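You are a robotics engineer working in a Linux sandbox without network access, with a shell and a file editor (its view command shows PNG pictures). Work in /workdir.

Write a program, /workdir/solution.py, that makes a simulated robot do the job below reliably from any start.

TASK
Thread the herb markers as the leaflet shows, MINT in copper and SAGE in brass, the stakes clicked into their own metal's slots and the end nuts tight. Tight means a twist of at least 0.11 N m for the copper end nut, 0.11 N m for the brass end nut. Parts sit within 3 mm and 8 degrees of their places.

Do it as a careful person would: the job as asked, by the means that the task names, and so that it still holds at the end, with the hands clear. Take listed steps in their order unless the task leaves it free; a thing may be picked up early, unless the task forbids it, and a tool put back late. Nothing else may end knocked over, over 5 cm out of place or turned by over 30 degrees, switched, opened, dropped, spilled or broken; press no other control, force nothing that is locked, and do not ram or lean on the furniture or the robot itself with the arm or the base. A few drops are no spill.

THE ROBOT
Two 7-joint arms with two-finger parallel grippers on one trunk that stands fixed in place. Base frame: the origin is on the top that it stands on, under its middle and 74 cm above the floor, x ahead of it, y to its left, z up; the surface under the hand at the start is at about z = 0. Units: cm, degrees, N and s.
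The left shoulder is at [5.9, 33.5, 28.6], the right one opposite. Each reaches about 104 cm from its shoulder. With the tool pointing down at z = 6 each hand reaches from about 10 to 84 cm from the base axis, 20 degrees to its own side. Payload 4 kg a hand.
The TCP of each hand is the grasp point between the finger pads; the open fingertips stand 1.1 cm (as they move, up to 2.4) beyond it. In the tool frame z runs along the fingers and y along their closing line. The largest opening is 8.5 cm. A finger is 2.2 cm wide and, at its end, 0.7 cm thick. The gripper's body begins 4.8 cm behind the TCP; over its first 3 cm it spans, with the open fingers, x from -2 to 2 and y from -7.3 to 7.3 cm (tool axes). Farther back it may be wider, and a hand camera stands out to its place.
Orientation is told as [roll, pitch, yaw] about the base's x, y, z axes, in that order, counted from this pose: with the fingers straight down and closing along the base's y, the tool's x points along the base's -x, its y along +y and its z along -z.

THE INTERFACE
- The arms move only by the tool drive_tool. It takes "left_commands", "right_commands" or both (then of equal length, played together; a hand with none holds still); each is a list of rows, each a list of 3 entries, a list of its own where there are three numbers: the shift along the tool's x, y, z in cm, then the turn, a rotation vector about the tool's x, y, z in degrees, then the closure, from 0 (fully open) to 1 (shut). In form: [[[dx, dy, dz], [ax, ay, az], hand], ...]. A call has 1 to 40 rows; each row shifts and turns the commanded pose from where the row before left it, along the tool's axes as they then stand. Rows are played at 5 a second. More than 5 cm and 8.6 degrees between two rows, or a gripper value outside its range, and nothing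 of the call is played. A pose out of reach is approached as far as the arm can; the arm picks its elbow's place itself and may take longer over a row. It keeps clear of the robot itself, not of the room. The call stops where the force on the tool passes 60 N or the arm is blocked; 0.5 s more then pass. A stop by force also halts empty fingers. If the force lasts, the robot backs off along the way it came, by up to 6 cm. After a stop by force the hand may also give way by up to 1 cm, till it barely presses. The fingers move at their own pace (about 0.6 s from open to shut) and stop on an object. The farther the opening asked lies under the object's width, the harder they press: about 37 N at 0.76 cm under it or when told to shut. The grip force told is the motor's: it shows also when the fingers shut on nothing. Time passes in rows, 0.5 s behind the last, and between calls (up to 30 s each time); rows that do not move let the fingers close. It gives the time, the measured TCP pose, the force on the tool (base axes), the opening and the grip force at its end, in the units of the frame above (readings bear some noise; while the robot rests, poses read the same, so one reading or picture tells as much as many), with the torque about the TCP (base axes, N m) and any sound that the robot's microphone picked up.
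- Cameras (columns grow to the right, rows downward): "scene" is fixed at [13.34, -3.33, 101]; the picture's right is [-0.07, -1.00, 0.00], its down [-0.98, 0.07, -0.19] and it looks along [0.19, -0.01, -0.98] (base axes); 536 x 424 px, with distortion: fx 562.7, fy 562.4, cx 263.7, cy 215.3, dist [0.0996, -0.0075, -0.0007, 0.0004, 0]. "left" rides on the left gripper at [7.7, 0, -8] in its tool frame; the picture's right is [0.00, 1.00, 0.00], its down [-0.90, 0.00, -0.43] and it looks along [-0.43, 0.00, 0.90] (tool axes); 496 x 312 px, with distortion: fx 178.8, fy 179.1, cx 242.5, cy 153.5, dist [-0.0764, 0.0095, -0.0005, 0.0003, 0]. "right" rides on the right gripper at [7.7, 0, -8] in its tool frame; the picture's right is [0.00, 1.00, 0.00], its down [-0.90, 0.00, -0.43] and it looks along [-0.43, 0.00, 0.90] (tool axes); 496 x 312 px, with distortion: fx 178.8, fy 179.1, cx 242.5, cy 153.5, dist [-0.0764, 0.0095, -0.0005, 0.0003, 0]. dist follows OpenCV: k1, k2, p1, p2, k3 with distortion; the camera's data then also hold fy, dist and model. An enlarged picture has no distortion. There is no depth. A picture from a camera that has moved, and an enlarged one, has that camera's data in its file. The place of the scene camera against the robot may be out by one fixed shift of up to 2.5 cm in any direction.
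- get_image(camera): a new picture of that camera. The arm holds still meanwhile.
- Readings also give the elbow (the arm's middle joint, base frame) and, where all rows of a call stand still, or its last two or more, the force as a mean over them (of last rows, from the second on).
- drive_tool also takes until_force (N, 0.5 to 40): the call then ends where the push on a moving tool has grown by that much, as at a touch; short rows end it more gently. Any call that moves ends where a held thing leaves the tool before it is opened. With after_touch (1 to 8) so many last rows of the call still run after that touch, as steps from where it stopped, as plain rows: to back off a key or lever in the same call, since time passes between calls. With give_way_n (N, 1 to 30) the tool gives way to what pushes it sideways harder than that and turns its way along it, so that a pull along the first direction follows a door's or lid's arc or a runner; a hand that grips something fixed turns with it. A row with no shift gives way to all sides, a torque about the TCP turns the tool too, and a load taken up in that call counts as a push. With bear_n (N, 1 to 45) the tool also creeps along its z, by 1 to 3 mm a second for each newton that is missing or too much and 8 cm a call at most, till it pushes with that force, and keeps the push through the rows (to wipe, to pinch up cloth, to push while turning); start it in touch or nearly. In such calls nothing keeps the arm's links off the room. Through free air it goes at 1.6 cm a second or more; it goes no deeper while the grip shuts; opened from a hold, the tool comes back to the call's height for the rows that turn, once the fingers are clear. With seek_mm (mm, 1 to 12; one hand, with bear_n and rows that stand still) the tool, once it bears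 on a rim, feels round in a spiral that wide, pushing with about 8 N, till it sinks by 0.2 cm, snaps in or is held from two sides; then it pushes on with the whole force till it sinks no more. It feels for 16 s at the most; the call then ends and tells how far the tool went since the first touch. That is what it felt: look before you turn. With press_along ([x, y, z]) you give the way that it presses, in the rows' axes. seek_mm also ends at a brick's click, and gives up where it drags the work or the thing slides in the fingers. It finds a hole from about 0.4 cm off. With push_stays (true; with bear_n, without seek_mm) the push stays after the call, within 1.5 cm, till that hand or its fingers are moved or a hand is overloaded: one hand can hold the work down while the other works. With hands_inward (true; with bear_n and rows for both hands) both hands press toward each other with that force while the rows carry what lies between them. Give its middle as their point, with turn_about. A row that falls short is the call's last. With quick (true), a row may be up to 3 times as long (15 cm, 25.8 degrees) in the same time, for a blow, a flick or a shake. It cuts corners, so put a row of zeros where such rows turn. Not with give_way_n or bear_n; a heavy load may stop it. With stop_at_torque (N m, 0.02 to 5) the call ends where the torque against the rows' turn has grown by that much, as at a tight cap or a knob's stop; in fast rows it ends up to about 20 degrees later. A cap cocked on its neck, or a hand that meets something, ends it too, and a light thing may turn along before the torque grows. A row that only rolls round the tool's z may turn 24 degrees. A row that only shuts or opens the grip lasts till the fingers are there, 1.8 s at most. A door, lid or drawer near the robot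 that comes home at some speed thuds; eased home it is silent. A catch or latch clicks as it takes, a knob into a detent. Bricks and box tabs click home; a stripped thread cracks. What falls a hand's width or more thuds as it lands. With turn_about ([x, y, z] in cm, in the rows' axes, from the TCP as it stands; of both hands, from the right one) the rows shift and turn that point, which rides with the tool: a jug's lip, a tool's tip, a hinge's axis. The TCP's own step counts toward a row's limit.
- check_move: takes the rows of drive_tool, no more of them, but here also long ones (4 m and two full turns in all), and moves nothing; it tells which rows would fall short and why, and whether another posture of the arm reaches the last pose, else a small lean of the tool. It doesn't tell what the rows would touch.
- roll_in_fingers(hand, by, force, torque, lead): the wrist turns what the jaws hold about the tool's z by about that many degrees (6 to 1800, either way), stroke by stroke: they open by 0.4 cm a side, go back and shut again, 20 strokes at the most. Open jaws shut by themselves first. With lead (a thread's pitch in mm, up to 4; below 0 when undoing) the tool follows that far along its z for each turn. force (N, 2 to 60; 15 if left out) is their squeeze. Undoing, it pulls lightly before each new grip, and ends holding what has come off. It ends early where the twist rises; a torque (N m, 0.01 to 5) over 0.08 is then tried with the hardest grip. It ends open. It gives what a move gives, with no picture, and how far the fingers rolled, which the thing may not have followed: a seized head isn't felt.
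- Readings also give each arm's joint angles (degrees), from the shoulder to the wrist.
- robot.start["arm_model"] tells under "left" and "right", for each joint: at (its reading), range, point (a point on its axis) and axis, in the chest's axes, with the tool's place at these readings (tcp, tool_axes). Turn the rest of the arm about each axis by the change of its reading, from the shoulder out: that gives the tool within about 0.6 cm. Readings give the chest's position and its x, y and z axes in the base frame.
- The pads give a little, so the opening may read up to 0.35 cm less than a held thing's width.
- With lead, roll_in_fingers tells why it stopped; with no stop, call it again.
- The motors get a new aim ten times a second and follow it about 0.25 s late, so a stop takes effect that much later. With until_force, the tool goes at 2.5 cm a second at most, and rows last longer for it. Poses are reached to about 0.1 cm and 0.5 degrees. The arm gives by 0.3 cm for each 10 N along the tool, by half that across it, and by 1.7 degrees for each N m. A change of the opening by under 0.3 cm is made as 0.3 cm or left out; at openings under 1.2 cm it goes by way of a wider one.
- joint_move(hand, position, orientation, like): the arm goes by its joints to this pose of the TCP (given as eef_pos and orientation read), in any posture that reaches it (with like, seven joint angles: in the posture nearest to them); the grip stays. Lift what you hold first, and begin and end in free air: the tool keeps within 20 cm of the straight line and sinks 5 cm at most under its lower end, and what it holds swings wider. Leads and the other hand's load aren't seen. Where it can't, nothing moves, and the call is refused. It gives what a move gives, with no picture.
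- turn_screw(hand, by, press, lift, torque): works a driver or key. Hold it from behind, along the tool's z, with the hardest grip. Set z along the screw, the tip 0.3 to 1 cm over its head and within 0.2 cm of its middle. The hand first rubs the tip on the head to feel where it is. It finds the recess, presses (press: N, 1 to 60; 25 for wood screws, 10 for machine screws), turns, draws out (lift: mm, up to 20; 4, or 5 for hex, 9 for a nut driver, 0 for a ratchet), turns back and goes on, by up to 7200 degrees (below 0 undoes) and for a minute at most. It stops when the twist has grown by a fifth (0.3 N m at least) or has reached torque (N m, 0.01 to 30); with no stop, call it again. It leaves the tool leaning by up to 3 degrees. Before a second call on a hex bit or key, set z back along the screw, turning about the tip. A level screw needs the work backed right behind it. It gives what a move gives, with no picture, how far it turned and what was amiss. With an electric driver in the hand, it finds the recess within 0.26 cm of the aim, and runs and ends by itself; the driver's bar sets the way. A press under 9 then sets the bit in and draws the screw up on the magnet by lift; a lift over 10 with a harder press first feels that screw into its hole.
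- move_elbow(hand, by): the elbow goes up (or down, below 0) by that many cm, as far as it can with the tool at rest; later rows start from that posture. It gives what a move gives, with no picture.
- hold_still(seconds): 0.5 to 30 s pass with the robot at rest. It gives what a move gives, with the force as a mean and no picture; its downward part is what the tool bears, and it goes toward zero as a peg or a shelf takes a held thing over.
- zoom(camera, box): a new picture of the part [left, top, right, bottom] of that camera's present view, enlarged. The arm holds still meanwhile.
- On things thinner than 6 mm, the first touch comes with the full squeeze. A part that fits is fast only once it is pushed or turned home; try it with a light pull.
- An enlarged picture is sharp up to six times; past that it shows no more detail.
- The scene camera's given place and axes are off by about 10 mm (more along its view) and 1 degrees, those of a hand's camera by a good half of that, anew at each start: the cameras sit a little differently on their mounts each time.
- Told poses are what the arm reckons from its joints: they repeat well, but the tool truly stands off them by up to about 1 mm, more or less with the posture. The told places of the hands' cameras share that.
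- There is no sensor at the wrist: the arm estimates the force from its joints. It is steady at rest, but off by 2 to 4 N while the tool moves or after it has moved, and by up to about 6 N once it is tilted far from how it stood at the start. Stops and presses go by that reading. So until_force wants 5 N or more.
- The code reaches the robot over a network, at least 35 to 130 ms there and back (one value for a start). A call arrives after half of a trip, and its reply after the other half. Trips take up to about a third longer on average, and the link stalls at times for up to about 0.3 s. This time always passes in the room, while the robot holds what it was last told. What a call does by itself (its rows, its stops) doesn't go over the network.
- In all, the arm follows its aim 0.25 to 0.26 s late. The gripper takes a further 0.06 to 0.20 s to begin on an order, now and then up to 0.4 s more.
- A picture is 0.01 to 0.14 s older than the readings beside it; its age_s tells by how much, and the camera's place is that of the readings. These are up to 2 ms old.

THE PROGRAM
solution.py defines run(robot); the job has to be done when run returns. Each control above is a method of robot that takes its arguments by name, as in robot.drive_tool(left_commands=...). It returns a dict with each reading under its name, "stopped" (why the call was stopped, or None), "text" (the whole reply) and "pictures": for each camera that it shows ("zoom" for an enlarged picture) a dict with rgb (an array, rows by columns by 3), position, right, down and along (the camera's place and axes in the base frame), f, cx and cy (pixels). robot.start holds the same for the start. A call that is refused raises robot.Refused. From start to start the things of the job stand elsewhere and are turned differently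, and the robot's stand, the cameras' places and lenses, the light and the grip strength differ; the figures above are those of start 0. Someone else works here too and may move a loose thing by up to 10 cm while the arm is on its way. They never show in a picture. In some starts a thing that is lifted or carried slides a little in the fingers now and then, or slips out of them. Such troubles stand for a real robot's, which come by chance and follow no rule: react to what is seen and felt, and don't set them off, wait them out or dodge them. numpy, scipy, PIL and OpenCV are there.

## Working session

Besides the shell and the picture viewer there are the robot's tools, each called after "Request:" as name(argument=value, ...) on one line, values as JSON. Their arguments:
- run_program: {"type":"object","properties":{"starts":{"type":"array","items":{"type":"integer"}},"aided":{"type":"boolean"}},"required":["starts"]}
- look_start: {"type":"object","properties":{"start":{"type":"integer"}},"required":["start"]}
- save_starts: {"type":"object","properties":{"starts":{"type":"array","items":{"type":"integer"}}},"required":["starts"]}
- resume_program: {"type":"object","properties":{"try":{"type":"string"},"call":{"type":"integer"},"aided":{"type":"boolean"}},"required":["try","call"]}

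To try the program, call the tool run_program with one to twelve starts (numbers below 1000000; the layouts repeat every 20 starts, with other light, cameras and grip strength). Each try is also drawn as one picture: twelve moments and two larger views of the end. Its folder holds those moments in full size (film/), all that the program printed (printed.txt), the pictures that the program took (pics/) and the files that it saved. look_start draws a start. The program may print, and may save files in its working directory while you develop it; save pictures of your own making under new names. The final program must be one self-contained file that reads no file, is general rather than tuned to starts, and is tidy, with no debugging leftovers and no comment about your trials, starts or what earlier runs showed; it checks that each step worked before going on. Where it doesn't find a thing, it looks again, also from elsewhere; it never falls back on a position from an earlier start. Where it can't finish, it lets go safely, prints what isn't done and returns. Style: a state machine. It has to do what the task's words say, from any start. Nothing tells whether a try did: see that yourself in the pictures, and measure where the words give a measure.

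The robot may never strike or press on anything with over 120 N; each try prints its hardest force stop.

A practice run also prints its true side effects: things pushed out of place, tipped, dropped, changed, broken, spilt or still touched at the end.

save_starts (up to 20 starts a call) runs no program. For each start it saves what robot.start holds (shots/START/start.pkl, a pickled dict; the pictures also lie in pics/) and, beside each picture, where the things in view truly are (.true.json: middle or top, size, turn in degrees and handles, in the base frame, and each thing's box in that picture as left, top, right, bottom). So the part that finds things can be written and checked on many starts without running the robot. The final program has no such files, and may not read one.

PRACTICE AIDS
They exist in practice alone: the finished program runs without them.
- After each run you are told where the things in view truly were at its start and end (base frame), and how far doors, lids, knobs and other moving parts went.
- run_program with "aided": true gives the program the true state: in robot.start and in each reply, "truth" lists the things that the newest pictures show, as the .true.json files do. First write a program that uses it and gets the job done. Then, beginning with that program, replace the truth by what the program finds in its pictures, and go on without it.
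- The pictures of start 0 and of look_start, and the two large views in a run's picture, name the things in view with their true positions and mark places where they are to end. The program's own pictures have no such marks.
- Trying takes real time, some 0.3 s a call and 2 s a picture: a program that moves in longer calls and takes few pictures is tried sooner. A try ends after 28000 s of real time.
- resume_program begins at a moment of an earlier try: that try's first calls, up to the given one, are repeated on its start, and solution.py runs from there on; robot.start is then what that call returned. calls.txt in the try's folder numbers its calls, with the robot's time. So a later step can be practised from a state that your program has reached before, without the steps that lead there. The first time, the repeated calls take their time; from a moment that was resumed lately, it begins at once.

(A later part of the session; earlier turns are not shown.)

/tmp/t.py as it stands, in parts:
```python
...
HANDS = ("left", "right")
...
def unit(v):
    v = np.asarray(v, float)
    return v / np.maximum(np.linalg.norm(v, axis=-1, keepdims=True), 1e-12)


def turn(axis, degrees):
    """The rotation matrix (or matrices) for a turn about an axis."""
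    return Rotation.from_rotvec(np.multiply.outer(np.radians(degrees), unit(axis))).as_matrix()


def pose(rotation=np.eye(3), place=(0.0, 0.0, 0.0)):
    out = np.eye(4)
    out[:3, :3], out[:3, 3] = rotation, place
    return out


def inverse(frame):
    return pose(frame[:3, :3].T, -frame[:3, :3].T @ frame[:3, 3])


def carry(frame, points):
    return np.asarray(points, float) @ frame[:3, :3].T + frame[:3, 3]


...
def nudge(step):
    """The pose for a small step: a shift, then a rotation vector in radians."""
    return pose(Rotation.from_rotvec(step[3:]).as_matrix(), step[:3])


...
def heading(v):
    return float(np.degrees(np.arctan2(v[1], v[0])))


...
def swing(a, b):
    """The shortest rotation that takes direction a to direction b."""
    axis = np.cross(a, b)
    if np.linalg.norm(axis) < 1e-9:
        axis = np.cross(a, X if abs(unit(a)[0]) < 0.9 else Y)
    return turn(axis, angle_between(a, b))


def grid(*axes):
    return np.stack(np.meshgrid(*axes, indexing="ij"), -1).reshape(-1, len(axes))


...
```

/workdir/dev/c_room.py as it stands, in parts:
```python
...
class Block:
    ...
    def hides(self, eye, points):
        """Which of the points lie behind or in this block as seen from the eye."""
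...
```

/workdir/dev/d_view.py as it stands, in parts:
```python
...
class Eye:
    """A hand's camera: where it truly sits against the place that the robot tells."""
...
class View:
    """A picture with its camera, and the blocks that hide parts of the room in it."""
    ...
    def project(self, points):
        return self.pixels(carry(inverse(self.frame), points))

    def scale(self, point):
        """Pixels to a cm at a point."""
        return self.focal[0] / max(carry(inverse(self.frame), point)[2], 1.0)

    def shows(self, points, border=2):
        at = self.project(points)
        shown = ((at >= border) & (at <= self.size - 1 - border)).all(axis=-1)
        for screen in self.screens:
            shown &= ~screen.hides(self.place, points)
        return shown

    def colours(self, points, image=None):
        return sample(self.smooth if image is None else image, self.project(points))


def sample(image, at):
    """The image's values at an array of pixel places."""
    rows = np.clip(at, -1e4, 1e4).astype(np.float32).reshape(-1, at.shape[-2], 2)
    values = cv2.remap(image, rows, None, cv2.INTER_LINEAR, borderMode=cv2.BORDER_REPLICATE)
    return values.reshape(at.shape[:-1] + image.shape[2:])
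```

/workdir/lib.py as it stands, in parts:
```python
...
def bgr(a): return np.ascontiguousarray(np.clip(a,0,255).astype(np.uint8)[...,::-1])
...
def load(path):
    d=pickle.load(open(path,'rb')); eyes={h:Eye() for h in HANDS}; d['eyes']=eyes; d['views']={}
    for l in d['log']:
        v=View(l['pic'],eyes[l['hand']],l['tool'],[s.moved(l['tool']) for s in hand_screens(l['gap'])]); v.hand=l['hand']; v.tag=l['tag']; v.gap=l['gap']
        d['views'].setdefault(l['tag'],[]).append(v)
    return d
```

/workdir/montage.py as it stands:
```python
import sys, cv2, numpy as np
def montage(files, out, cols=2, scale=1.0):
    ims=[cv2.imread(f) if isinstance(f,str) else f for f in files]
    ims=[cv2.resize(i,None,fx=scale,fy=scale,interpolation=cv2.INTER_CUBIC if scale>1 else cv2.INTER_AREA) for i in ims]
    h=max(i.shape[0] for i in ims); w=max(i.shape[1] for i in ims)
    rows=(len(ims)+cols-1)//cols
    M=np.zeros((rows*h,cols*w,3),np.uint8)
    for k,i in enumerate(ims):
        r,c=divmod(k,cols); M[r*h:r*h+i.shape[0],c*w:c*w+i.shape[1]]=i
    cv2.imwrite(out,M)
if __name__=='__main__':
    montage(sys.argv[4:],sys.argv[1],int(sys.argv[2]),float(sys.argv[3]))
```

View /workdir/v/m.png

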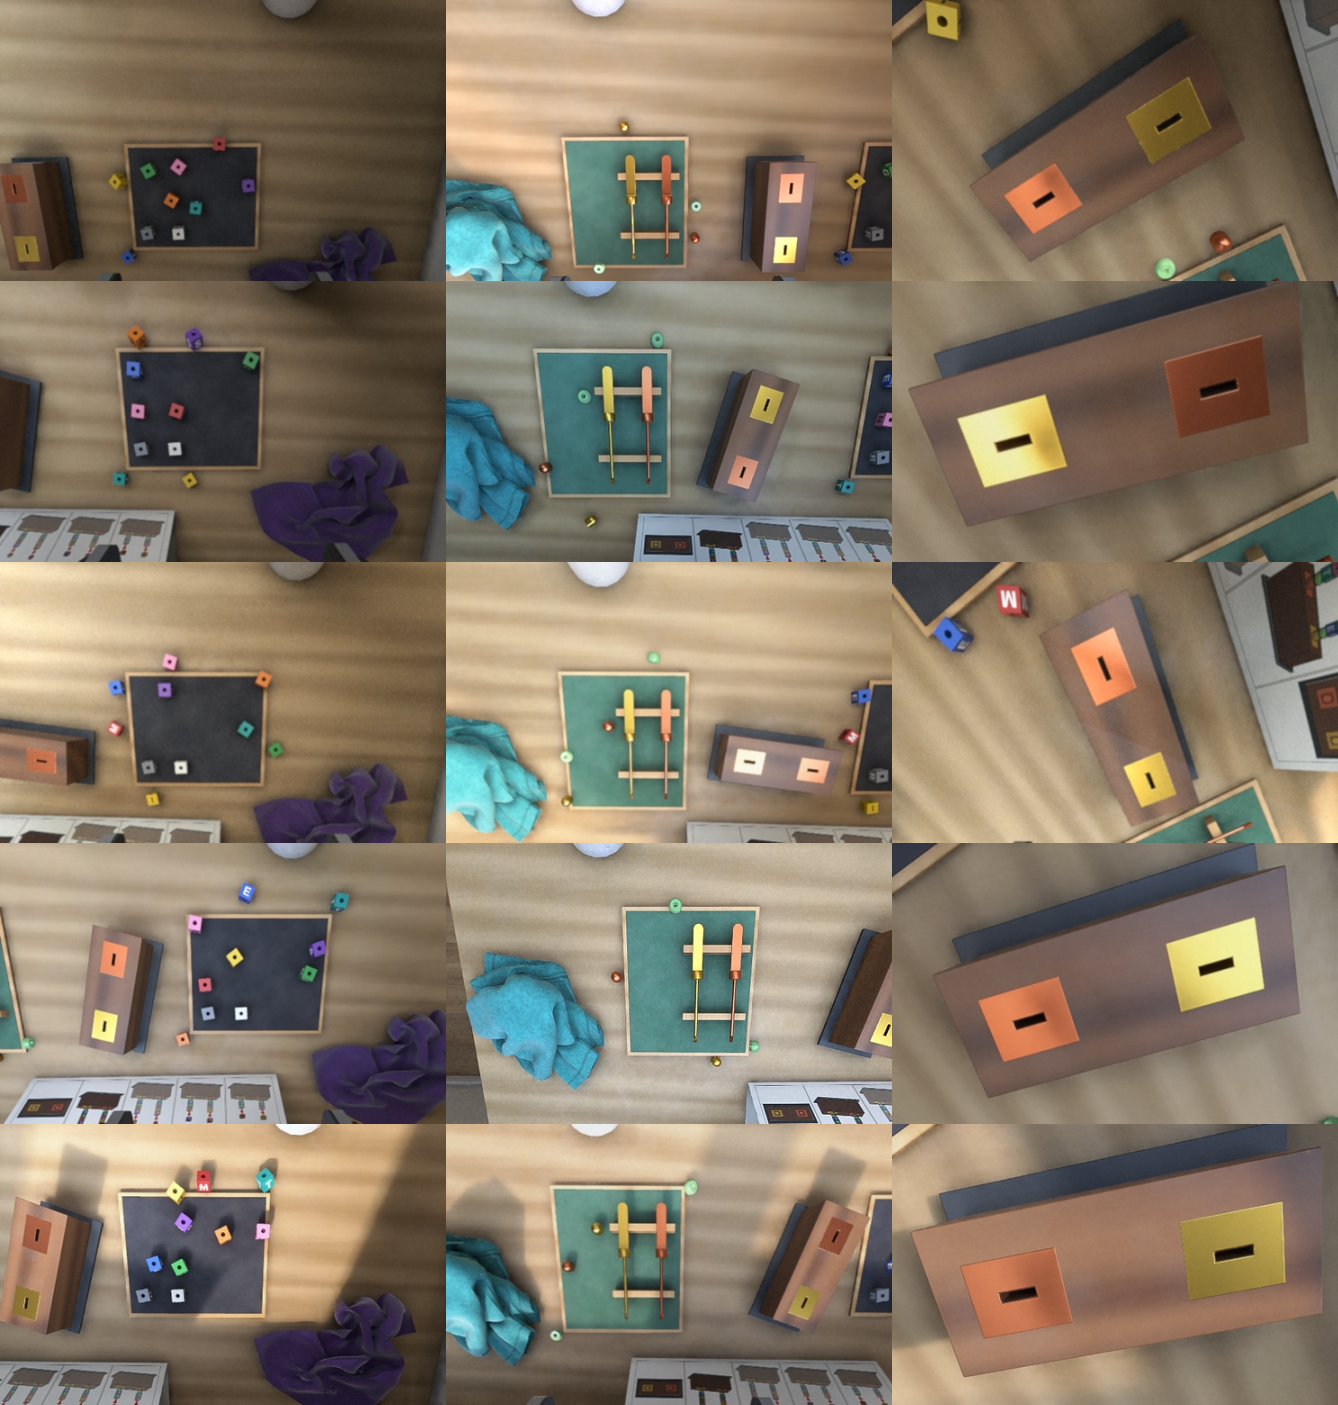

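```bash
cd /workdir; cat >> dev/d_view.py <<'E'


def from_above(view, low, high, height, cm_per_pixel):
    """The same picture as the camera would have taken it looking straight down on a patch of a level plane."""
    xs, ys = np.arange(high[0], low[0], -cm_per_pixel), np.arange(high[1], low[1], -cm_per_pixel)
    plane = grid(xs, ys, [height]).reshape(len(xs), len(ys), 3)
    blur = 0.45 * cm_per_pixel * view.scale(plane.mean(axis=(0, 1)))
    source = cv2.GaussianBlur(view.rgb, (0, 0), blur) if blur > 0.5 else view.rgb
    x, y, z = view.place
    out = View({"rgb": view.colours(plane, source), "right": -Y, "down": -X, "along": -Z, "position": view.place,
                "f": (z - height) / cm_per_pixel, "cx": (high[1] - y) / cm_per_pixel,
                "cy": (high[0] - x) / cm_per_pixel}, Eye())
    out.seen = view.shows(plane, 0)
    return out


def shrunk(view, point, half, cm_per_pixel):
    """A small square picture round a point, taken as if the camera faced it."""
    count = int(half / cm_per_pixel)
    far = np.linalg.norm(point - view.place)
    axes = swing(view.frame[:3, 2], point - view.place) @ view.frame[:3, :3]
    steps = np.arange(-count, count + 1) * cm_per_pixel
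    plane = (point + grid(steps, steps) @ axes[:, 1::-1].T).reshape(len(steps), len(steps), 3)
    blur = 0.45 * cm_per_pixel * view.scale(point)
    source = cv2.GaussianBlur(view.rgb, (0, 0), blur) if blur > 0.5 else view.rgb
    out = View({"rgb": view.colours(plane, source), "right": axes[:, 0], "down": axes[:, 1], "along": axes[:, 2],
                "position": view.place, "f": far / cm_per_pixel, "cx": count, "cy": count}, Eye())
    out.seen = view.shows(plane, 0)
    return out


def meeting_point(places, rays, guess):
    """The point nearest to all the rays; the guess settles what they leave open."""
    across = [np.eye(3) - np.outer(ray, ray) for ray in unit(rays)] + [1e-3 * np.eye(3)]
    return np.linalg.solve(sum(across), sum(a @ p for a, p in zip(across, [*places, guess])))
E
cat > dev/e_fit.py <<'E'


# ---------------------------------------------------------------- fitting outlines to pictures

def crease(a, b, face, other=None, step=0.2):
    """Rows of point, direction and the two faces' normals along a straight edge."""
    a, b = np.array(a, float), np.array(b, float)
    count = max(int(np.linalg.norm(b - a) / step), 1)
    points = a + np.outer((np.arange(count) + 0.7) / (count + 0.4), b - a)
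    return np.hstack([points, np.tile([*unit(b - a), *face, *(face if other is None else other)], (count, 1))])


def rectangle(half_x, half_y, z=0.0, middle=(0, 0), step=0.2):
    corners = np.array([(1, 1, 0), (-1, 1, 0), (-1, -1, 0), (1, -1, 0)]) * (half_x, half_y, 0) + (*middle, z)
    return np.vstack([crease(corners[i - 1], corners[i], Z, step=step) for i in range(4)])


def ring(radius, z, face, other=None, count=20):
    """A round edge about the z axis; the faces' normals are given as outward and upward parts."""
    out = turn(Z, (np.arange(count) + 0.5) * 360 / count) @ X
    normals = [out * n[0] + Z * n[1] for n in (face, face if other is None else other)]
    return np.hstack([out * radius + Z * z, np.cross(Z, out), *normals])


def lathe(profile, count=28):
    """Points and normals of the smooth skin that a profile of radius and height sweeps about z, foot first."""
    profile = np.array(profile, float)
    slope = unit(np.gradient(profile, axis=0))
    out = (turn(Z, np.linspace(0, 360, count + 1)) @ X)[None]
    points = out * profile[:, None, :1] + Z * profile[:, None, 1:]
    return np.concatenate([points, out * slope[:, None, 1:] - Z * slope[:, None, :1]], axis=-1)


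class Shape:
    """The edges and smooth skins of a thing, and the blocks of it that may hide them."""

    def __init__(self, edges, skins=(), screens=()):
        self.edges, self.skins, self.screens = np.vstack(edges), skins, screens

    def outline(self, eye):
        """The points and directions of the lines that show from a place in the thing's own axes."""
        e = self.edges
        rays = unit(eye - e[:, :3])
        rows = [e[np.maximum((rays * e[:, 6:9]).sum(axis=1), (rays * e[:, 9:]).sum(axis=1)) > 0.12, :6]]
        for skin in self.skins:
            facing = ((eye - skin[..., :3]) * skin[..., 3:]).sum(axis=-1)
            for a, b in ((np.s_[:-1], np.s_[1:]), (np.s_[:, :-1], np.s_[:, 1:])):
                cross = facing[a] * facing[b] < 0
                share = (facing[a][cross] / (facing[a][cross] - facing[b][cross]))[:, None]
                limb = skin[a][cross] * (1 - share) + skin[b][cross] * share
                rows.append(np.hstack([limb[:, :3], unit(np.cross(limb[:, 3:], eye - limb[:, :3]))]))
        rows = np.vstack(rows)
        for screen in self.screens:
            rows = rows[~screen.hides(eye, rows[:, :3])]
        return rows[:, :3], rows[:, 3:]

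    def drawn(self, frame, view):
        """The outline's points that the view shows, with their pixels and their normals in the picture."""
        points, along = self.outline(carry(inverse(frame), view.place))
        shown = view.shows(carry(frame, points))
        points, along = points[shown], along[shown]
        at = view.project(carry(frame, points))
        tangents = unit(view.project(carry(frame, points + 0.01 * along)) - at)
        return points, at, tangents[:, ::-1] * (1, -1)


BINS = 12


def edge_maps(view):
    """For each direction, how clearly an edge crosses it at each pixel, from 0 to 1."""
    image = cv2.GaussianBlur(view.rgb, (0, 0), 0.7)
    dx, dy = (cv2.Sobel(image, cv2.CV_32F, *order) / 8 for order in ((1, 0), (0, 1)))
    xx, yy, xy = (dx * dx).sum(axis=2), (dy * dy).sum(axis=2), (dx * dy).sum(axis=2)
    total = xx + yy + 1e-6
    faint = 2.5 * np.sqrt(np.median(total)) + 0.04 * cv2.GaussianBlur(image.max(axis=2), (0, 0), 3) + 0.5
    seen = ndimage.binary_erosion(view.seen, iterations=2)
    clear = total / (total + faint ** 2) * seen
    angles = np.arange(BINS) * np.pi / BINS
    return np.stack([clear * (((c * c * xx + 2 * c * s * xy + s * s * yy) / total) ** 3 - 0.25)
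                     for c, s in zip(np.cos(angles), np.sin(angles))]).astype(np.float32) / 0.75


def slide(shape, frame, view, maps, reach):
    """Scores for the outline shifted by up to so many columns and rows each way."""
    _, at, normals = shape.drawn(frame, view)
    bins = np.round(np.arctan2(normals[:, 1], normals[:, 0]) * BINS / np.pi).astype(int) % BINS
    width, height = 2 * reach[0] + 1, 2 * reach[1] + 1
    scores = np.zeros((height, width), np.float32)
    for (u, v), k in zip(np.round(at).astype(int), bins):
        scores += maps[k, v:v + height, u:u + width]
    return scores / max(len(at), 1)


def padded(maps, reach):
    return np.pad(maps, ((0, 0), (reach[1], reach[1]), (reach[0], reach[0])))


def search_plane(shape, view, low, high, height, yaws, cm_per_pixel=0.2, most=1, apart=3.0):
    """The likeliest level poses of a flat outline in a patch of a plane, best first."""
    above = from_above(view, low, high, height, cm_per_pixel)
    reach = above.size // 2
    maps = padded(edge_maps(above), reach)
    middle = np.array([*(np.asarray(high) - reach[::-1] * cm_per_pixel), height])
    scores = np.stack([slide(shape, pose(turn(Z, yaw), middle), above, maps, reach) for yaw in yaws])
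    best, found = scores.max(axis=0), []
    for _ in range(most):
        v, u = np.unravel_index(best.argmax(), best.shape)
        place = middle - np.array([v - reach[1], u - reach[0], 0]) * cm_per_pixel
        found.append(pose(turn(Z, yaws[scores[:, v, u].argmax()]), place))
        cv2.circle(best, (int(u), int(v)), int(apart / cm_per_pixel), -1, -1)
    return found


def search_near(shape, views, point, rotations, reach, size=1.7, most=4, cm_per_pixel=0.06):
    """The likeliest poses of a small thing near a point, best first; each view may shift it by itself."""
    steps = np.array([1, 1]) * int(reach / cm_per_pixel)
    totals, rays = np.zeros(len(rotations)), []
    for view in views:
        small = shrunk(view, point, size + reach, cm_per_pixel)
        maps = padded(edge_maps(small), steps)
        scores = np.stack([slide(shape, pose(rotation, point), small, maps, steps) for rotation in rotations])
        flat = scores.reshape(len(rotations), -1)
        totals += flat.max(axis=1)
        v, u = np.unravel_index(flat.argmax(axis=1), scores.shape[1:])
        across = (np.column_stack([u, v]) - steps) * cm_per_pixel
        rays.append(point - view.place + across @ small.frame[:3, :2].T)
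    places = [view.place for view in views]
    return [pose(rotations[k], meeting_point(places, [ray[k] for ray in rays], point))
            for k in np.argsort(-totals)[:most]]


def edges_near(shape, frame, view, reach):
    """For each outline point, the edge in the picture within so many pixels across it."""
    points, at, normals = shape.drawn(frame, view)
    if not len(points):
        return points, normals, np.zeros(0), np.zeros(0), np.zeros(0)
    steps = np.arange(-np.ceil(reach) - 2, np.ceil(reach) + 2.1, 0.5)
    lines = at[:, None] + steps[:, None] * normals[:, None]
    beside = (normals[:, ::-1] * (1, -1))[:, None] * np.clip(0.035 * view.scale(frame[:3, 3]), 1, 3)
    profile = sum(sample(view.smooth, lines + k * beside) for k in (-1, -0.5, 0, 0.5, 1)) / 5
    slope, steps = np.linalg.norm(profile[:, 4:] - profile[:, :-4], axis=-1) / 2, steps[2:-2]
    peaks = (slope[:, 1:-1] >= slope[:, :-2]) & (slope[:, 1:-1] > slope[:, 2:])
    faint = 1.5 + 0.02 * profile.max(axis=-1).mean(axis=1)
    merit = peaks * np.sqrt(slope[:, 1:-1]) * np.exp(-(steps[1:-1] / reach) ** 2)
    rows, k = np.arange(len(points)), merit.argmax(axis=1) + 1
    before, top, after = slope[rows, k - 1], slope[rows, k], slope[rows, k + 1]
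    offsets = steps[k] + 0.25 * (before - after) / np.minimum(before - 2 * top + after, -1e-6)
    clear = top ** 2 / (top ** 2 + faint ** 2) * peaks.any(axis=1)
    return points, normals, (at * normals).sum(axis=1) + offsets, clear, offsets


def fit(shape, frame, views, freedom, reaches=(0.15, 0.1, 0.06, 0.04), axes=None, eye=None):
    """Moves a pose till the outline lies on the edges in all views, looking ever less far (in cm) for them.

    Freedom is how far it may be off along and about the axes (its own if none are given).
    With an eye, that camera's error is found as well. Gives the pose and the share of the outline that fits.
    """
    pivot = pose(frame[:3, :3] if axes is None else axes, frame[:3, 3])
    own, first_error = inverse(pivot) @ frame, np.eye(4) if eye is None else eye.error
    spread = np.concatenate([freedom, [0.8, 0.8, 0.8, 1, 1, 1] if eye else []])
    spread = spread * np.resize([1, 1, 1] + [np.pi / 180] * 3, len(spread))
    state = np.zeros(len(spread))

    def placed(values):
        if eye:
            eye.error = first_error @ nudge(values[6:])
        return pivot @ nudge(values[:6]) @ own

    for reach in reaches:
        pixels = [max(reach * view.scale(frame[:3, 3]), 2.0) for view in views]
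        found = [edges_near(shape, placed(state), view, px) for view, px in zip(views, pixels)]
        trust = np.concatenate([f[3] * min(1.0, 40 / max(len(f[3]), 1)) for f in found])
        widths = np.concatenate([np.full(len(f[3]), px / 3) for f, px in zip(found, pixels)])

        def misses(values):
            at = placed(values)
            return np.concatenate([(v.project(carry(at, f[0])) * f[1]).sum(axis=1) - f[2] for v, f in zip(views, found)])

        slopes = np.column_stack([(misses(state + 1e-4 * e) - misses(state)) / 1e-4 for e in np.eye(len(state))])
        for _ in range(4):
            miss = misses(state)
            weighted = slopes.T * trust / (1 + (miss / widths) ** 2) ** 2 / widths ** 2
            state = state - np.linalg.solve(weighted @ slopes + np.diag(spread ** -2.0),
                                            weighted @ miss + state / spread ** 2)
    frame = placed(state)
    return frame, float(np.mean([agreement(shape, frame, view) for view in views]))


def agreement(shape, frame, view, within=0.025):
    """The share of the outline that has an edge on it."""
    pixels = max(within * view.scale(frame[:3, 3]), 1.0)
    clear, offsets = edges_near(shape, frame, view, 2.5 * pixels)[3:]
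    return float((clear * np.exp(-(offsets / pixels) ** 2 / 2)).sum() / max(len(clear), 8))
E
cat >> lib.py <<'E'
def overlay(v,shape,frame,col=(0,255,0),im=None,k=1):
    if im is None: im=cv2.resize(bgr(v.rgb),None,fx=k,fy=k,interpolation=cv2.INTER_CUBIC)
    _,at,n=shape.drawn(frame,v)
    for p in at: cv2.circle(im,tuple(np.round(((p+.5)*k-.5)*16).astype(int)),14,col,-1,cv2.LINE_AA,4)
    return im
def crop(v,im,P,half,k=1,out=200):
    c=(v.project(np.array(P))+.5)*k-.5; h=half*v.scale(P)*k; s=out/(2*h)
    return cv2.warpAffine(im,np.array([[s,0,out/2-c[0]*s],[0,s,out/2-c[1]*s]]),(out,out),flags=cv2.INTER_AREA)
def dims(make,p0,items,iters=3,reach=.06,names=None):
    """items: (frame, views, freedom, eye). alternates pose fits with a joint linear step on the dimensions."""
    p=np.array(p0,float)
    for it in range(iters):
        S=make(p); H=np.eye(len(p))*10; g=np.zeros(len(p)); q=[]
        for item in items:
            fr,views,free,eye=item
            fr,a=fit(S,fr,views,free,(reach,reach*.7),eye=eye); item[0]=fr; q.append(a); Js=[];rs=[];ws=[]
            for v in views:
                px=max(reach*v.scale(fr[:3,3]),2); pts,n,t,c,off=edges_near(S,fr,v,px)
                if len(pts)<5: continue
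                f=lambda P,F=fr:(v.project(carry(F,P))*n).sum(1); base=f(pts); cols=[]; e=carry(inverse(fr),v.place); P0=S.outline(e)[0]
                idx=[np.argmin(np.linalg.norm(P0-x,axis=1)) for x in pts]
                for k in range(len(p)):
                    P1=make(p+1e-5*np.eye(len(p))[k]).outline(e)[0]
                    cols.append((f(P1[idx])-base)/1e-5 if len(P1)==len(P0) else base*0)
                cols+=[(f(pts,fr@nudge(1e-5*e6))-base)/1e-5 for e6 in np.eye(6)]
                if eye:
                    e0=eye.error
                    for e6 in np.eye(6): eye.error=e0@nudge(1e-5*e6); cols.append((f(pts)-base)/1e-5)
                    eye.error=e0
                Js.append(np.column_stack(cols)); rs.append(off); ws.append(c/(1+(off/(px/2))**2)**2)
            J=np.vstack(Js); r=np.concatenate(rs); w=np.concatenate(ws); A=(J.T*w)@J; b=(J.T*w)@r; n_=len(p)
            sp=np.array(list(free)+([.8,.8,.8,1,1,1] if eye else []))*np.resize([1,1,1]+[np.pi/180]*3,J.shape[1]-n_)
            Bi=np.linalg.inv(A[n_:,n_:]+np.diag(sp**-2.)); H+=A[:n_,:n_]-A[:n_,n_:]@Bi@A[n_:,:n_]; g+=b[:n_]-A[:n_,n_:]@Bi@b[n_:]
        p=p+np.linalg.solve(H,g); print(np.array2string(p,precision=3),'agree',np.round(np.mean(q),2),np.round(np.min(q),2))
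    return p
E
cat > t1.py <<'E'
from lib import *
import time
def make(p):
    E=[rectangle(p[0],p[1],step=.53)]
    for s in (1,-1): E+=[rectangle(p[2],p[3],middle=(s*p[4],0),step=.23),rectangle(p[5],p[6],middle=(s*p[4],0),step=.23)]
    return Shape(E)
p=[8,3,1.8,1.5,4.5,.8,.2]; S=make(p); items=[]; ims=[]
for s in (0,1,3,4,5,6,7,8,9):
    d=load(f'data/{s}.pkl'); t=d['truth']['threading jig']; t0=time.time()
    F=search_plane(S,d['views']['middle'][0],(10,-25),(52,25),7.4,np.arange(0,180,3.))[0]
    print(s,F[:3,3],heading(F[:3,0]),t['centre'],t['yaw'],round(time.time()-t0,1))
    for h in HANDS:
        vs=[v for v in d['views']['jig'] if v.hand==h]
        fs=[]
        for v in vs:
            G=search_plane(S,v,F[:2,3]-11,F[:2,3]+11,7.4,heading(F[:3,0])+np.arange(-3,3.1,1.5),.12)[0]
            G,a=fit(S,G,[v],(1,1,1,2,2,3),(.3,.2,.1,.05)); fs.append((G,a))
        print('  ',[ (G[:3,3].round(1).tolist(),round(a,2)) for G,a in fs[:4]])
    ims.append(overlay(vs[0],S,fs[0][0]))
montage(ims[:4],'v/m.png',2,1)
E
python3 t1.py
```

```text
0 [38.8 -6.2  7.4] 0.0 [38.7, -6.2, 3.7] 1.0 0.3
   [([38.3, -6.6, 7.3], 0.62), ([38.8, -6.2, 7.3], 0.61), ([39.1, -6.0, 7.3], 0.64), ([38.7, -6.1, 7.1], 0.6)]
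   [([38.9, -6.1, 7.6], 0.52), ([38.9, -6.3, 7.8], 0.61), ([38.7, -6.4, 7.6], 0.56), ([38.6, -6.3, 7.6], 0.6)]
1 [27.  -6.2  7.4] 81.0 [27.6, -6.2, 3.7] 82.0 0.3
   [([27.1, -5.8, 7.9], 0.44), ([28.2, -5.8, 8.0], 0.61), ([28.3, -6.8, 7.9], 0.47), ([27.5, -7.1, 7.6], 0.45)]
   [([27.6, -6.4, 7.6], 0.58), ([27.6, -6.6, 7.9], 0.59), ([27.4, -6.2, 7.5], 0.59), ([27.4, -5.9, 7.7], 0.59)]
3 [30.   0.6  7.4] 53.99999999999999 [30.3, 0.3, 3.7] 54.0 0.2
   [([30.1, 0.9, 7.5], 0.38), ([30.8, 0.5, 7.8], 0.5), ([30.3, -0.5, 7.5], 0.42), ([30.0, -0.1, 7.7], 0.5)]
   [([29.7, 1.2, 7.9], 0.67), ([30.9, 0.8, 7.9], 0.62), ([30.8, -0.3, 7.5], 0.57), ([29.9, -0.5, 7.5], 0.58)]
4 [ 29.  -11.    7.4] 165.0 [29.8, -10.8, 3.7] 164.0 0.2
   [([29.3, -10.6, 7.9], 0.64), ([30.3, -10.2, 7.7], 0.56), ([30.5, -11.1, 7.6], 0.56), ([30.2, -11.7, 8.0], 0.58)]
   [([29.5, -11.3, 8.2], 0.57), ([29.1, -10.2, 8.2], 0.52), ([30.1, -10.2, 8.0], 0.45), ([30.3, -10.8, 7.9], 0.4)]
5 [24.6 -1.4  7.4] 129.0 [25.1, -1.9, 3.7] -52.0 0.2
   [([25.0, -1.1, 7.9], 0.39), ([25.8, -1.5, 7.8], 0.35), ([25.3, -2.5, 8.1], 0.51), ([24.5, -2.2, 8.1], 0.52)]
   [([24.8, -1.6, 8.2], 0.66), ([25.5, -1.4, 7.7], 0.58), ([25.6, -2.1, 8.0], 0.65), ([25.3, -2.7, 8.0], 0.65)]
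6 [35.  -7.   7.4] 84.0 [35.1, -7.4, 3.7] -97.0 0.2
   [([35.0, -6.9, 7.9], 0.66), ([35.5, -7.3, 7.9], 0.64), ([35.6, -7.3, 8.0], 0.58), ([35.2, -7.6, 7.8], 0.66)]
   [([35.6, -8.3, 7.8], 0.51), ([34.4, -8.1, 7.9], 0.45), ([34.7, -6.6, 8.0], 0.54), ([35.3, -6.5, 8.1], 0.64)]
7 [39.4  0.6  7.4] 24.0 [39.2, 0.6, 3.7] -156.0 0.2
   [([39.1, 0.4, 7.6], 0.29), ([38.9, 0.8, 8.1], 0.46), ([39.2, 0.9, 8.0], 0.39), ([39.4, 0.7, 8.1], 0.42)]
   [([39.4, 0.9, 7.8], 0.39), ([39.4, 0.3, 8.0], 0.62), ([38.9, 0.2, 7.8], 0.37), ([38.8, 0.7, 7.6], 0.46)]
8 [29.2  7.2  7.4] 165.0 [29.5, 7.5, 3.7] -14.0 0.2
   [([29.1, 7.9, 7.1], 0.66), ([29.5, 7.9, 7.3], 0.61), ([29.4, 7.5, 7.1], 0.67), ([29.2, 7.4, 7.3], 0.6)]
   [([29.5, 7.6, 8.0], 0.59), ([29.6, 7.8, 8.0], 0.6), ([29.7, 7.3, 7.8], 0.49), ([29.7, 7.1, 8.0], 0.49)]
9 [28.6 -2.   7.4] 162.0 [28.9, -2.1, 3.7] -19.0 0.2
   [([28.8, -1.9, 7.9], 0.43), ([28.7, -1.8, 8.0], 0.41), ([29.0, -2.2, 7.9], 0.39), ([28.9, -2.2, 7.8], 0.33)]
   [([28.3, -2.3, 7.9], 0.67), ([29.0, -1.5, 7.9], 0.64), ([29.6, -1.9, 7.4], 0.6), ([29.5, -2.7, 7.8], 0.63)]
```

View /workdir/v/m.png

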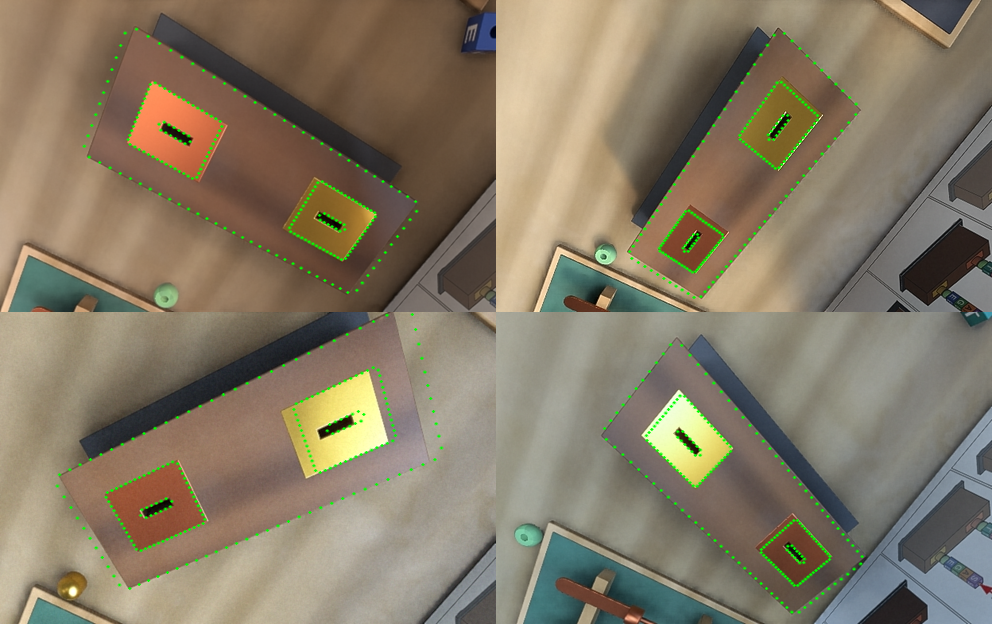

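```bash
cd /workdir; cat > t1.py <<'E'
from lib import *
from scipy.signal import find_peaks
d=load('data/0.pkl'); t=d['truth']['threading jig']; F=pose(turn(Z,t['yaw']),np.array(t['centre'])+Z*3.7)
for v in d['views']['jig'][:4]+d['views']['jig'][7:9]:
    for ax,base in ((0,(0,0,0)),(1,(4.2,0,0))):
        s=np.arange(-9,9,.02); P=np.array(base)+np.outer(s,np.eye(3)[ax]); c=v.colours(carry(F,P)); g=np.linalg.norm(np.gradient(ndimage.gaussian_filter1d(c,2,axis=0),axis=0),axis=1)
        print(ax,s[find_peaks(g,height=1.2,distance=8)[0]])
E
python3 t1.py
```

```text
0 [-7.54 -6.14 -5.2  -2.38  2.3   4.2   4.5   4.78  5.5   6.06  7.42]
1 [-3.32 -1.86 -0.76 -0.54 -0.2   0.3   1.12  2.6   3.42  3.78  8.28  8.56]
0 [-8.12 -7.78 -6.34 -5.18 -3.76 -3.54 -2.62  2.1   3.12  3.28  4.66  4.82  5.88]
1 [-8.96 -8.8  -8.58 -7.38 -7.14 -3.04 -1.5  -0.34 -0.18  0.14  1.5   3.04  3.98  4.32]
0 [-7.76 -7.42 -6.   -4.82 -3.4  -2.24  2.46  3.62  4.    4.86  5.02  6.22  7.6 ]
1 [-8.88 -8.6  -3.98 -3.58 -2.8  -1.26 -0.14  0.04  0.38  1.72  3.24  8.86]
0 [-8.44 -8.18 -7.18 -5.8  -4.64 -3.2  -2.8  -2.04  2.66  2.88  3.1   3.8   5.26  6.38  7.76]
1 [-4.54 -4.36 -4.2  -3.7  -3.26 -2.96 -1.44 -1.22 -0.38 -0.18  0.22  1.48  2.96]
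0 [-7.66 -6.16 -4.96 -3.46 -2.26  2.62  3.86  5.32  6.42  6.58]
1 [-3.06 -1.46 -0.26 -0.1   0.26  1.64  3.22  4.22  4.48]
0 [-7.64 -6.14 -4.92 -3.46 -2.3   2.68  3.88  4.12  5.06  5.34  6.6   8.06]
1 [-8.86 -8.3  -8.06 -7.78 -3.32 -1.68 -0.5  -0.32  0.04  1.42  2.98  3.64  3.92]
```

```bash
cd /workdir; cat > t1.py <<'E'
from lib import *
import time
def make(p):
    E=[rectangle(p[0],p[1],step=.53)]
    for s in (1,-1): E+=[rectangle(p[2],p[3],middle=(s*p[4],0),step=.23),rectangle(p[5],p[6],middle=(s*p[4],0),step=.23)]
    return Shape(E)
p=[7.6,3.0,1.9,1.5,4.3,.73,.19]; S=make(p); items=[]; ims=[]; D={}
for s in (0,1,3,4,5,6,7,8,9):
    D[s]=d=load(f'data/{s}.pkl'); t=d['truth']['threading jig']
    F=search_plane(S,d['views']['middle'][0],(10,-25),(52,25),7.4,np.arange(0,180,3.))[0]
    for h in HANDS:
        vs=[v for v in d['views']['jig'] if v.hand==h]; eye=d['eyes'][h]
        loc=[]
        for v in vs:
            G=search_plane(S,v,F[:2,3]-11,F[:2,3]+11,7.4,heading(F[:3,0])+np.arange(-3,3.1,1.5),.12)[0]
            G,a=fit(S,G,[v],(1,1,1,2,2,3),(.3,.2,.1,.05)); loc.append(inverse(v.frame)@G)
        from scipy.optimize import least_squares
        C=grid((-7,7),(-3,3),[0.])
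        def res(x): return np.concatenate([(carry(v.told@nudge(x[:6])@L,C)-carry(F@pose(turn(Z,x[9]),x[6:9]),C)).ravel() for v,L in zip(vs,loc)]+[x[3:6]*5])
        x=least_squares(res,np.zeros(10)).x; eye.error=nudge(x[:6]); G=F@pose(turn(Z,x[9]),x[6:9])
        items.append([G,vs,(1,1,1,.01,.01,2),eye])
p=dims(make,p,items,3,.1); p=dims(make,p,items,2,.05); S=make(p)
k=0
for s,d in D.items():
    for h in HANDS:
        G,vs,_,eye=items[k]; k+=1; t=d['truth']['threading jig']
        each=np.array([fit(S,G,[v],(1,1,1,.01,.01,2),(.08,.05))[0][:3,3]-G[:3,3] for v in vs])
        print(s,h,G[:3,3],round(heading(G[:3,0]),1),t['centre'],t['yaw'],'eye',eye.error[:3,3],np.degrees(Rotation.from_matrix(eye.error[:3,:3]).as_rotvec()),'sd',np.array2string(each.std(0),precision=3))
pickle.dump({s:{h:d['eyes'][h].error for h in HANDS} for s,d in D.items()},open('data/eyes.pkl','wb'))
E
python3 t1.py
```

```text
[7.844 3.11  1.952 1.546 4.428 0.754 0.197] agree 0.81 0.72
[8.035 3.193 1.991 1.584 4.532 0.775 0.202] agree 0.8 0.72
[8.198 3.261 2.029 1.616 4.623 0.791 0.206] agree 0.82 0.75
[8.337 3.319 2.063 1.644 4.7   0.803 0.209] agree 0.83 0.76
[8.454 3.366 2.093 1.668 4.765 0.814 0.211] agree 0.84 0.76
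0 left [38.72 -6.28  7.28] 0.7 [38.7, -6.2, 3.7] 1.0 eye [ 0.4   0.32 -2.08] [-0.18 -0.31  0.25] sd [0.041 0.069 0.043]
0 right [38.78 -6.25  7.33] 0.6 [38.7, -6.2, 3.7] 1.0 eye [ 0.    0.35 -1.13] [ 0.05 -0.49  0.22] sd [0.036 0.062 0.054]
1 left [27.69 -6.29  7.24] 82.2 [27.6, -6.2, 3.7] 82.0 eye [-0.27  0.67 -0.09] [-0.23  0.03  0.37] sd [0.043 0.054 0.029]
1 right [27.56 -6.29  7.4 ] 81.9 [27.6, -6.2, 3.7] 82.0 eye [-0.42  0.15 -1.01] [-0.01  0.42  1.05] sd [0.048 0.061 0.029]
3 left [30.22  0.24  7.3 ] 53.5 [30.3, 0.3, 3.7] 54.0 eye [-0.27  0.57 -0.57] [ 0.04 -0.35  0.17] sd [0.054 0.07  0.093]
3 right [30.25  0.3   7.38] 53.2 [30.3, 0.3, 3.7] 54.0 eye [ 0.33  0.96 -1.02] [-0.61 -0.59  0.65] sd [0.039 0.058 0.038]
4 left [ 29.78 -10.82   7.3 ] 164.2 [29.8, -10.8, 3.7] 164.0 eye [-0.06  0.99 -0.89] [-0.05  0.31  0.61] sd [0.053 0.057 0.029]
4 right [ 29.78 -10.75   7.33] 164.4 [29.8, -10.8, 3.7] 164.0 eye [ 0.6  -0.22 -0.46] [ 0.1   0.38 -0.39] sd [0.053 0.062 0.031]
5 left [25.18 -1.79  7.33] 127.8 [25.1, -1.9, 3.7] -52.0 eye [-0.8   0.37 -0.13] [-0.23  0.52  0.19] sd [0.053 0.062 0.028]
5 right [25.24 -1.85  7.35] 127.6 [25.1, -1.9, 3.7] -52.0 eye [ 0.09  0.57 -0.97] [-0.41  0.43  0.27] sd [0.049 0.054 0.033]
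6 left [35.24 -7.38  7.21] 81.6 [35.1, -7.4, 3.7] -97.0 eye [ 0.04  0.63 -1.14] [ 0.28 -0.58  0.77] sd [0.054 0.061 0.042]
6 right [35.11 -7.42  7.53] 83.6 [35.1, -7.4, 3.7] -97.0 eye [-0.16 -0.39 -1.13] [ 0.73  0.4  -1.04] sd [0.063 0.073 0.046]
7 left [39.31  0.74  7.32] 23.8 [39.2, 0.6, 3.7] -156.0 eye [ 0.27 -0.31 -0.31] [-0.65 -0.19  0.49] sd [0.063 0.069 0.02 ]
7 right [39.31  0.62  7.45] 24.0 [39.2, 0.6, 3.7] -156.0 eye [-0.35  0.31 -0.59] [ 0.19  0.17 -0.91] sd [0.063 0.06  0.042]
8 left [29.58  7.64  7.33] 166.2 [29.5, 7.5, 3.7] -14.0 eye [-0.28  0.65 -1.91] [-0.4   0.48  0.03] sd [0.064 0.077 0.019]
8 right [29.58  7.47  7.39] 165.8 [29.5, 7.5, 3.7] -14.0 eye [ 0.39  0.28 -0.46] [-0.01 -0.56 -0.12] sd [0.04  0.063 0.016]
9 left [28.79 -2.08  7.23] 161.3 [28.9, -2.1, 3.7] -19.0 eye [ 0.12  0.1  -0.11] [ 0.05 -0.29 -0.37] sd [0.032 0.068 0.025]
9 right [28.88 -2.11  7.39] 161.1 [28.9, -2.1, 3.7] -19.0 eye [ 0.91  0.25 -1.44] [-0.8  -0.38 -0.33] sd [0.064 0.058 0.043]
```

```bash
cd /workdir; python3 - <<'E'
s=open('t1.py').read()
s=s.replace("p=[7.6,3.0,1.9,1.5,4.3,.73,.19]","p=[7.985,3.18,1.977,1.576,4.5,.77,.2]").replace("p=dims(make,p,items,3,.1); p=dims(make,p,items,2,.05); S=make(p)","for it in items: it[0]=fit(S,it[0],it[1],it[2],(.12,.08,.06),eye=it[3])[0]")
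s+='''
E=np.array([[*d['eyes'][h].error[:3,3],*np.degrees(Rotation.from_matrix(d['eyes'][h].error[:3,:3]).as_rotvec())] for d in D.values() for h in HANDS]); print(E.mean(0),E.std(0))
print(np.mean([it[0][2,3] for it in items]))
ims=[]
for s in (0,4,5,6,7,8,9):
    d=D[s]
    for k,vs in d['views'].items():
        if 'glass' in k or 'nut' in k: ims.append(crop(vs[0],bgr(vs[0].rgb),np.array(d['truth'][k]['centre']),1.6,out=150))
montage(ims,'v/m.png',8,1)
'''
open('t1.py','w').write(s)
E
python3 t1.py | cut -c1-150 | tail -8
```

```text
7 left [39.3   0.73  7.29] 23.9 [39.2, 0.6, 3.7] -156.0 eye [ 0.24 -0.53  0.5 ] [-0.73 -0.11  0.43] sd [0.02  0.007 0.021]
7 right [39.3   0.61  7.44] 23.7 [39.2, 0.6, 3.7] -156.0 eye [-0.35  0.05  0.22] [ 0.05  0.11 -0.61] sd [0.016 0.014 0.017]
8 left [29.59  7.63  7.35] 165.5 [29.5, 7.5, 3.7] -14.0 eye [-0.2   0.5  -1.07] [-0.22  0.1   0.67] sd [0.019 0.021 0.025]
8 right [29.57  7.47  7.39] 165.8 [29.5, 7.5, 3.7] -14.0 eye [0.37 0.05 0.38] [-0.04 -0.54 -0.16] sd [0.009 0.005 0.012]
9 left [28.82 -2.09  7.26] 160.8 [28.9, -2.1, 3.7] -19.0 eye [ 0.13 -0.01  0.62] [ 0.23 -0.48  0.09] sd [0.008 0.016 0.039]
9 right [28.89 -2.11  7.41] 161.3 [28.9, -2.1, 3.7] -19.0 eye [ 0.8   0.1  -0.61] [-0.67 -0.13 -0.41] sd [0.014 0.016 0.031]
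[ 0.05  0.16 -0.02 -0.05 -0.12  0.26] [0.36 0.37 0.54 0.37 0.37 0.46]
7.339254585044507
```

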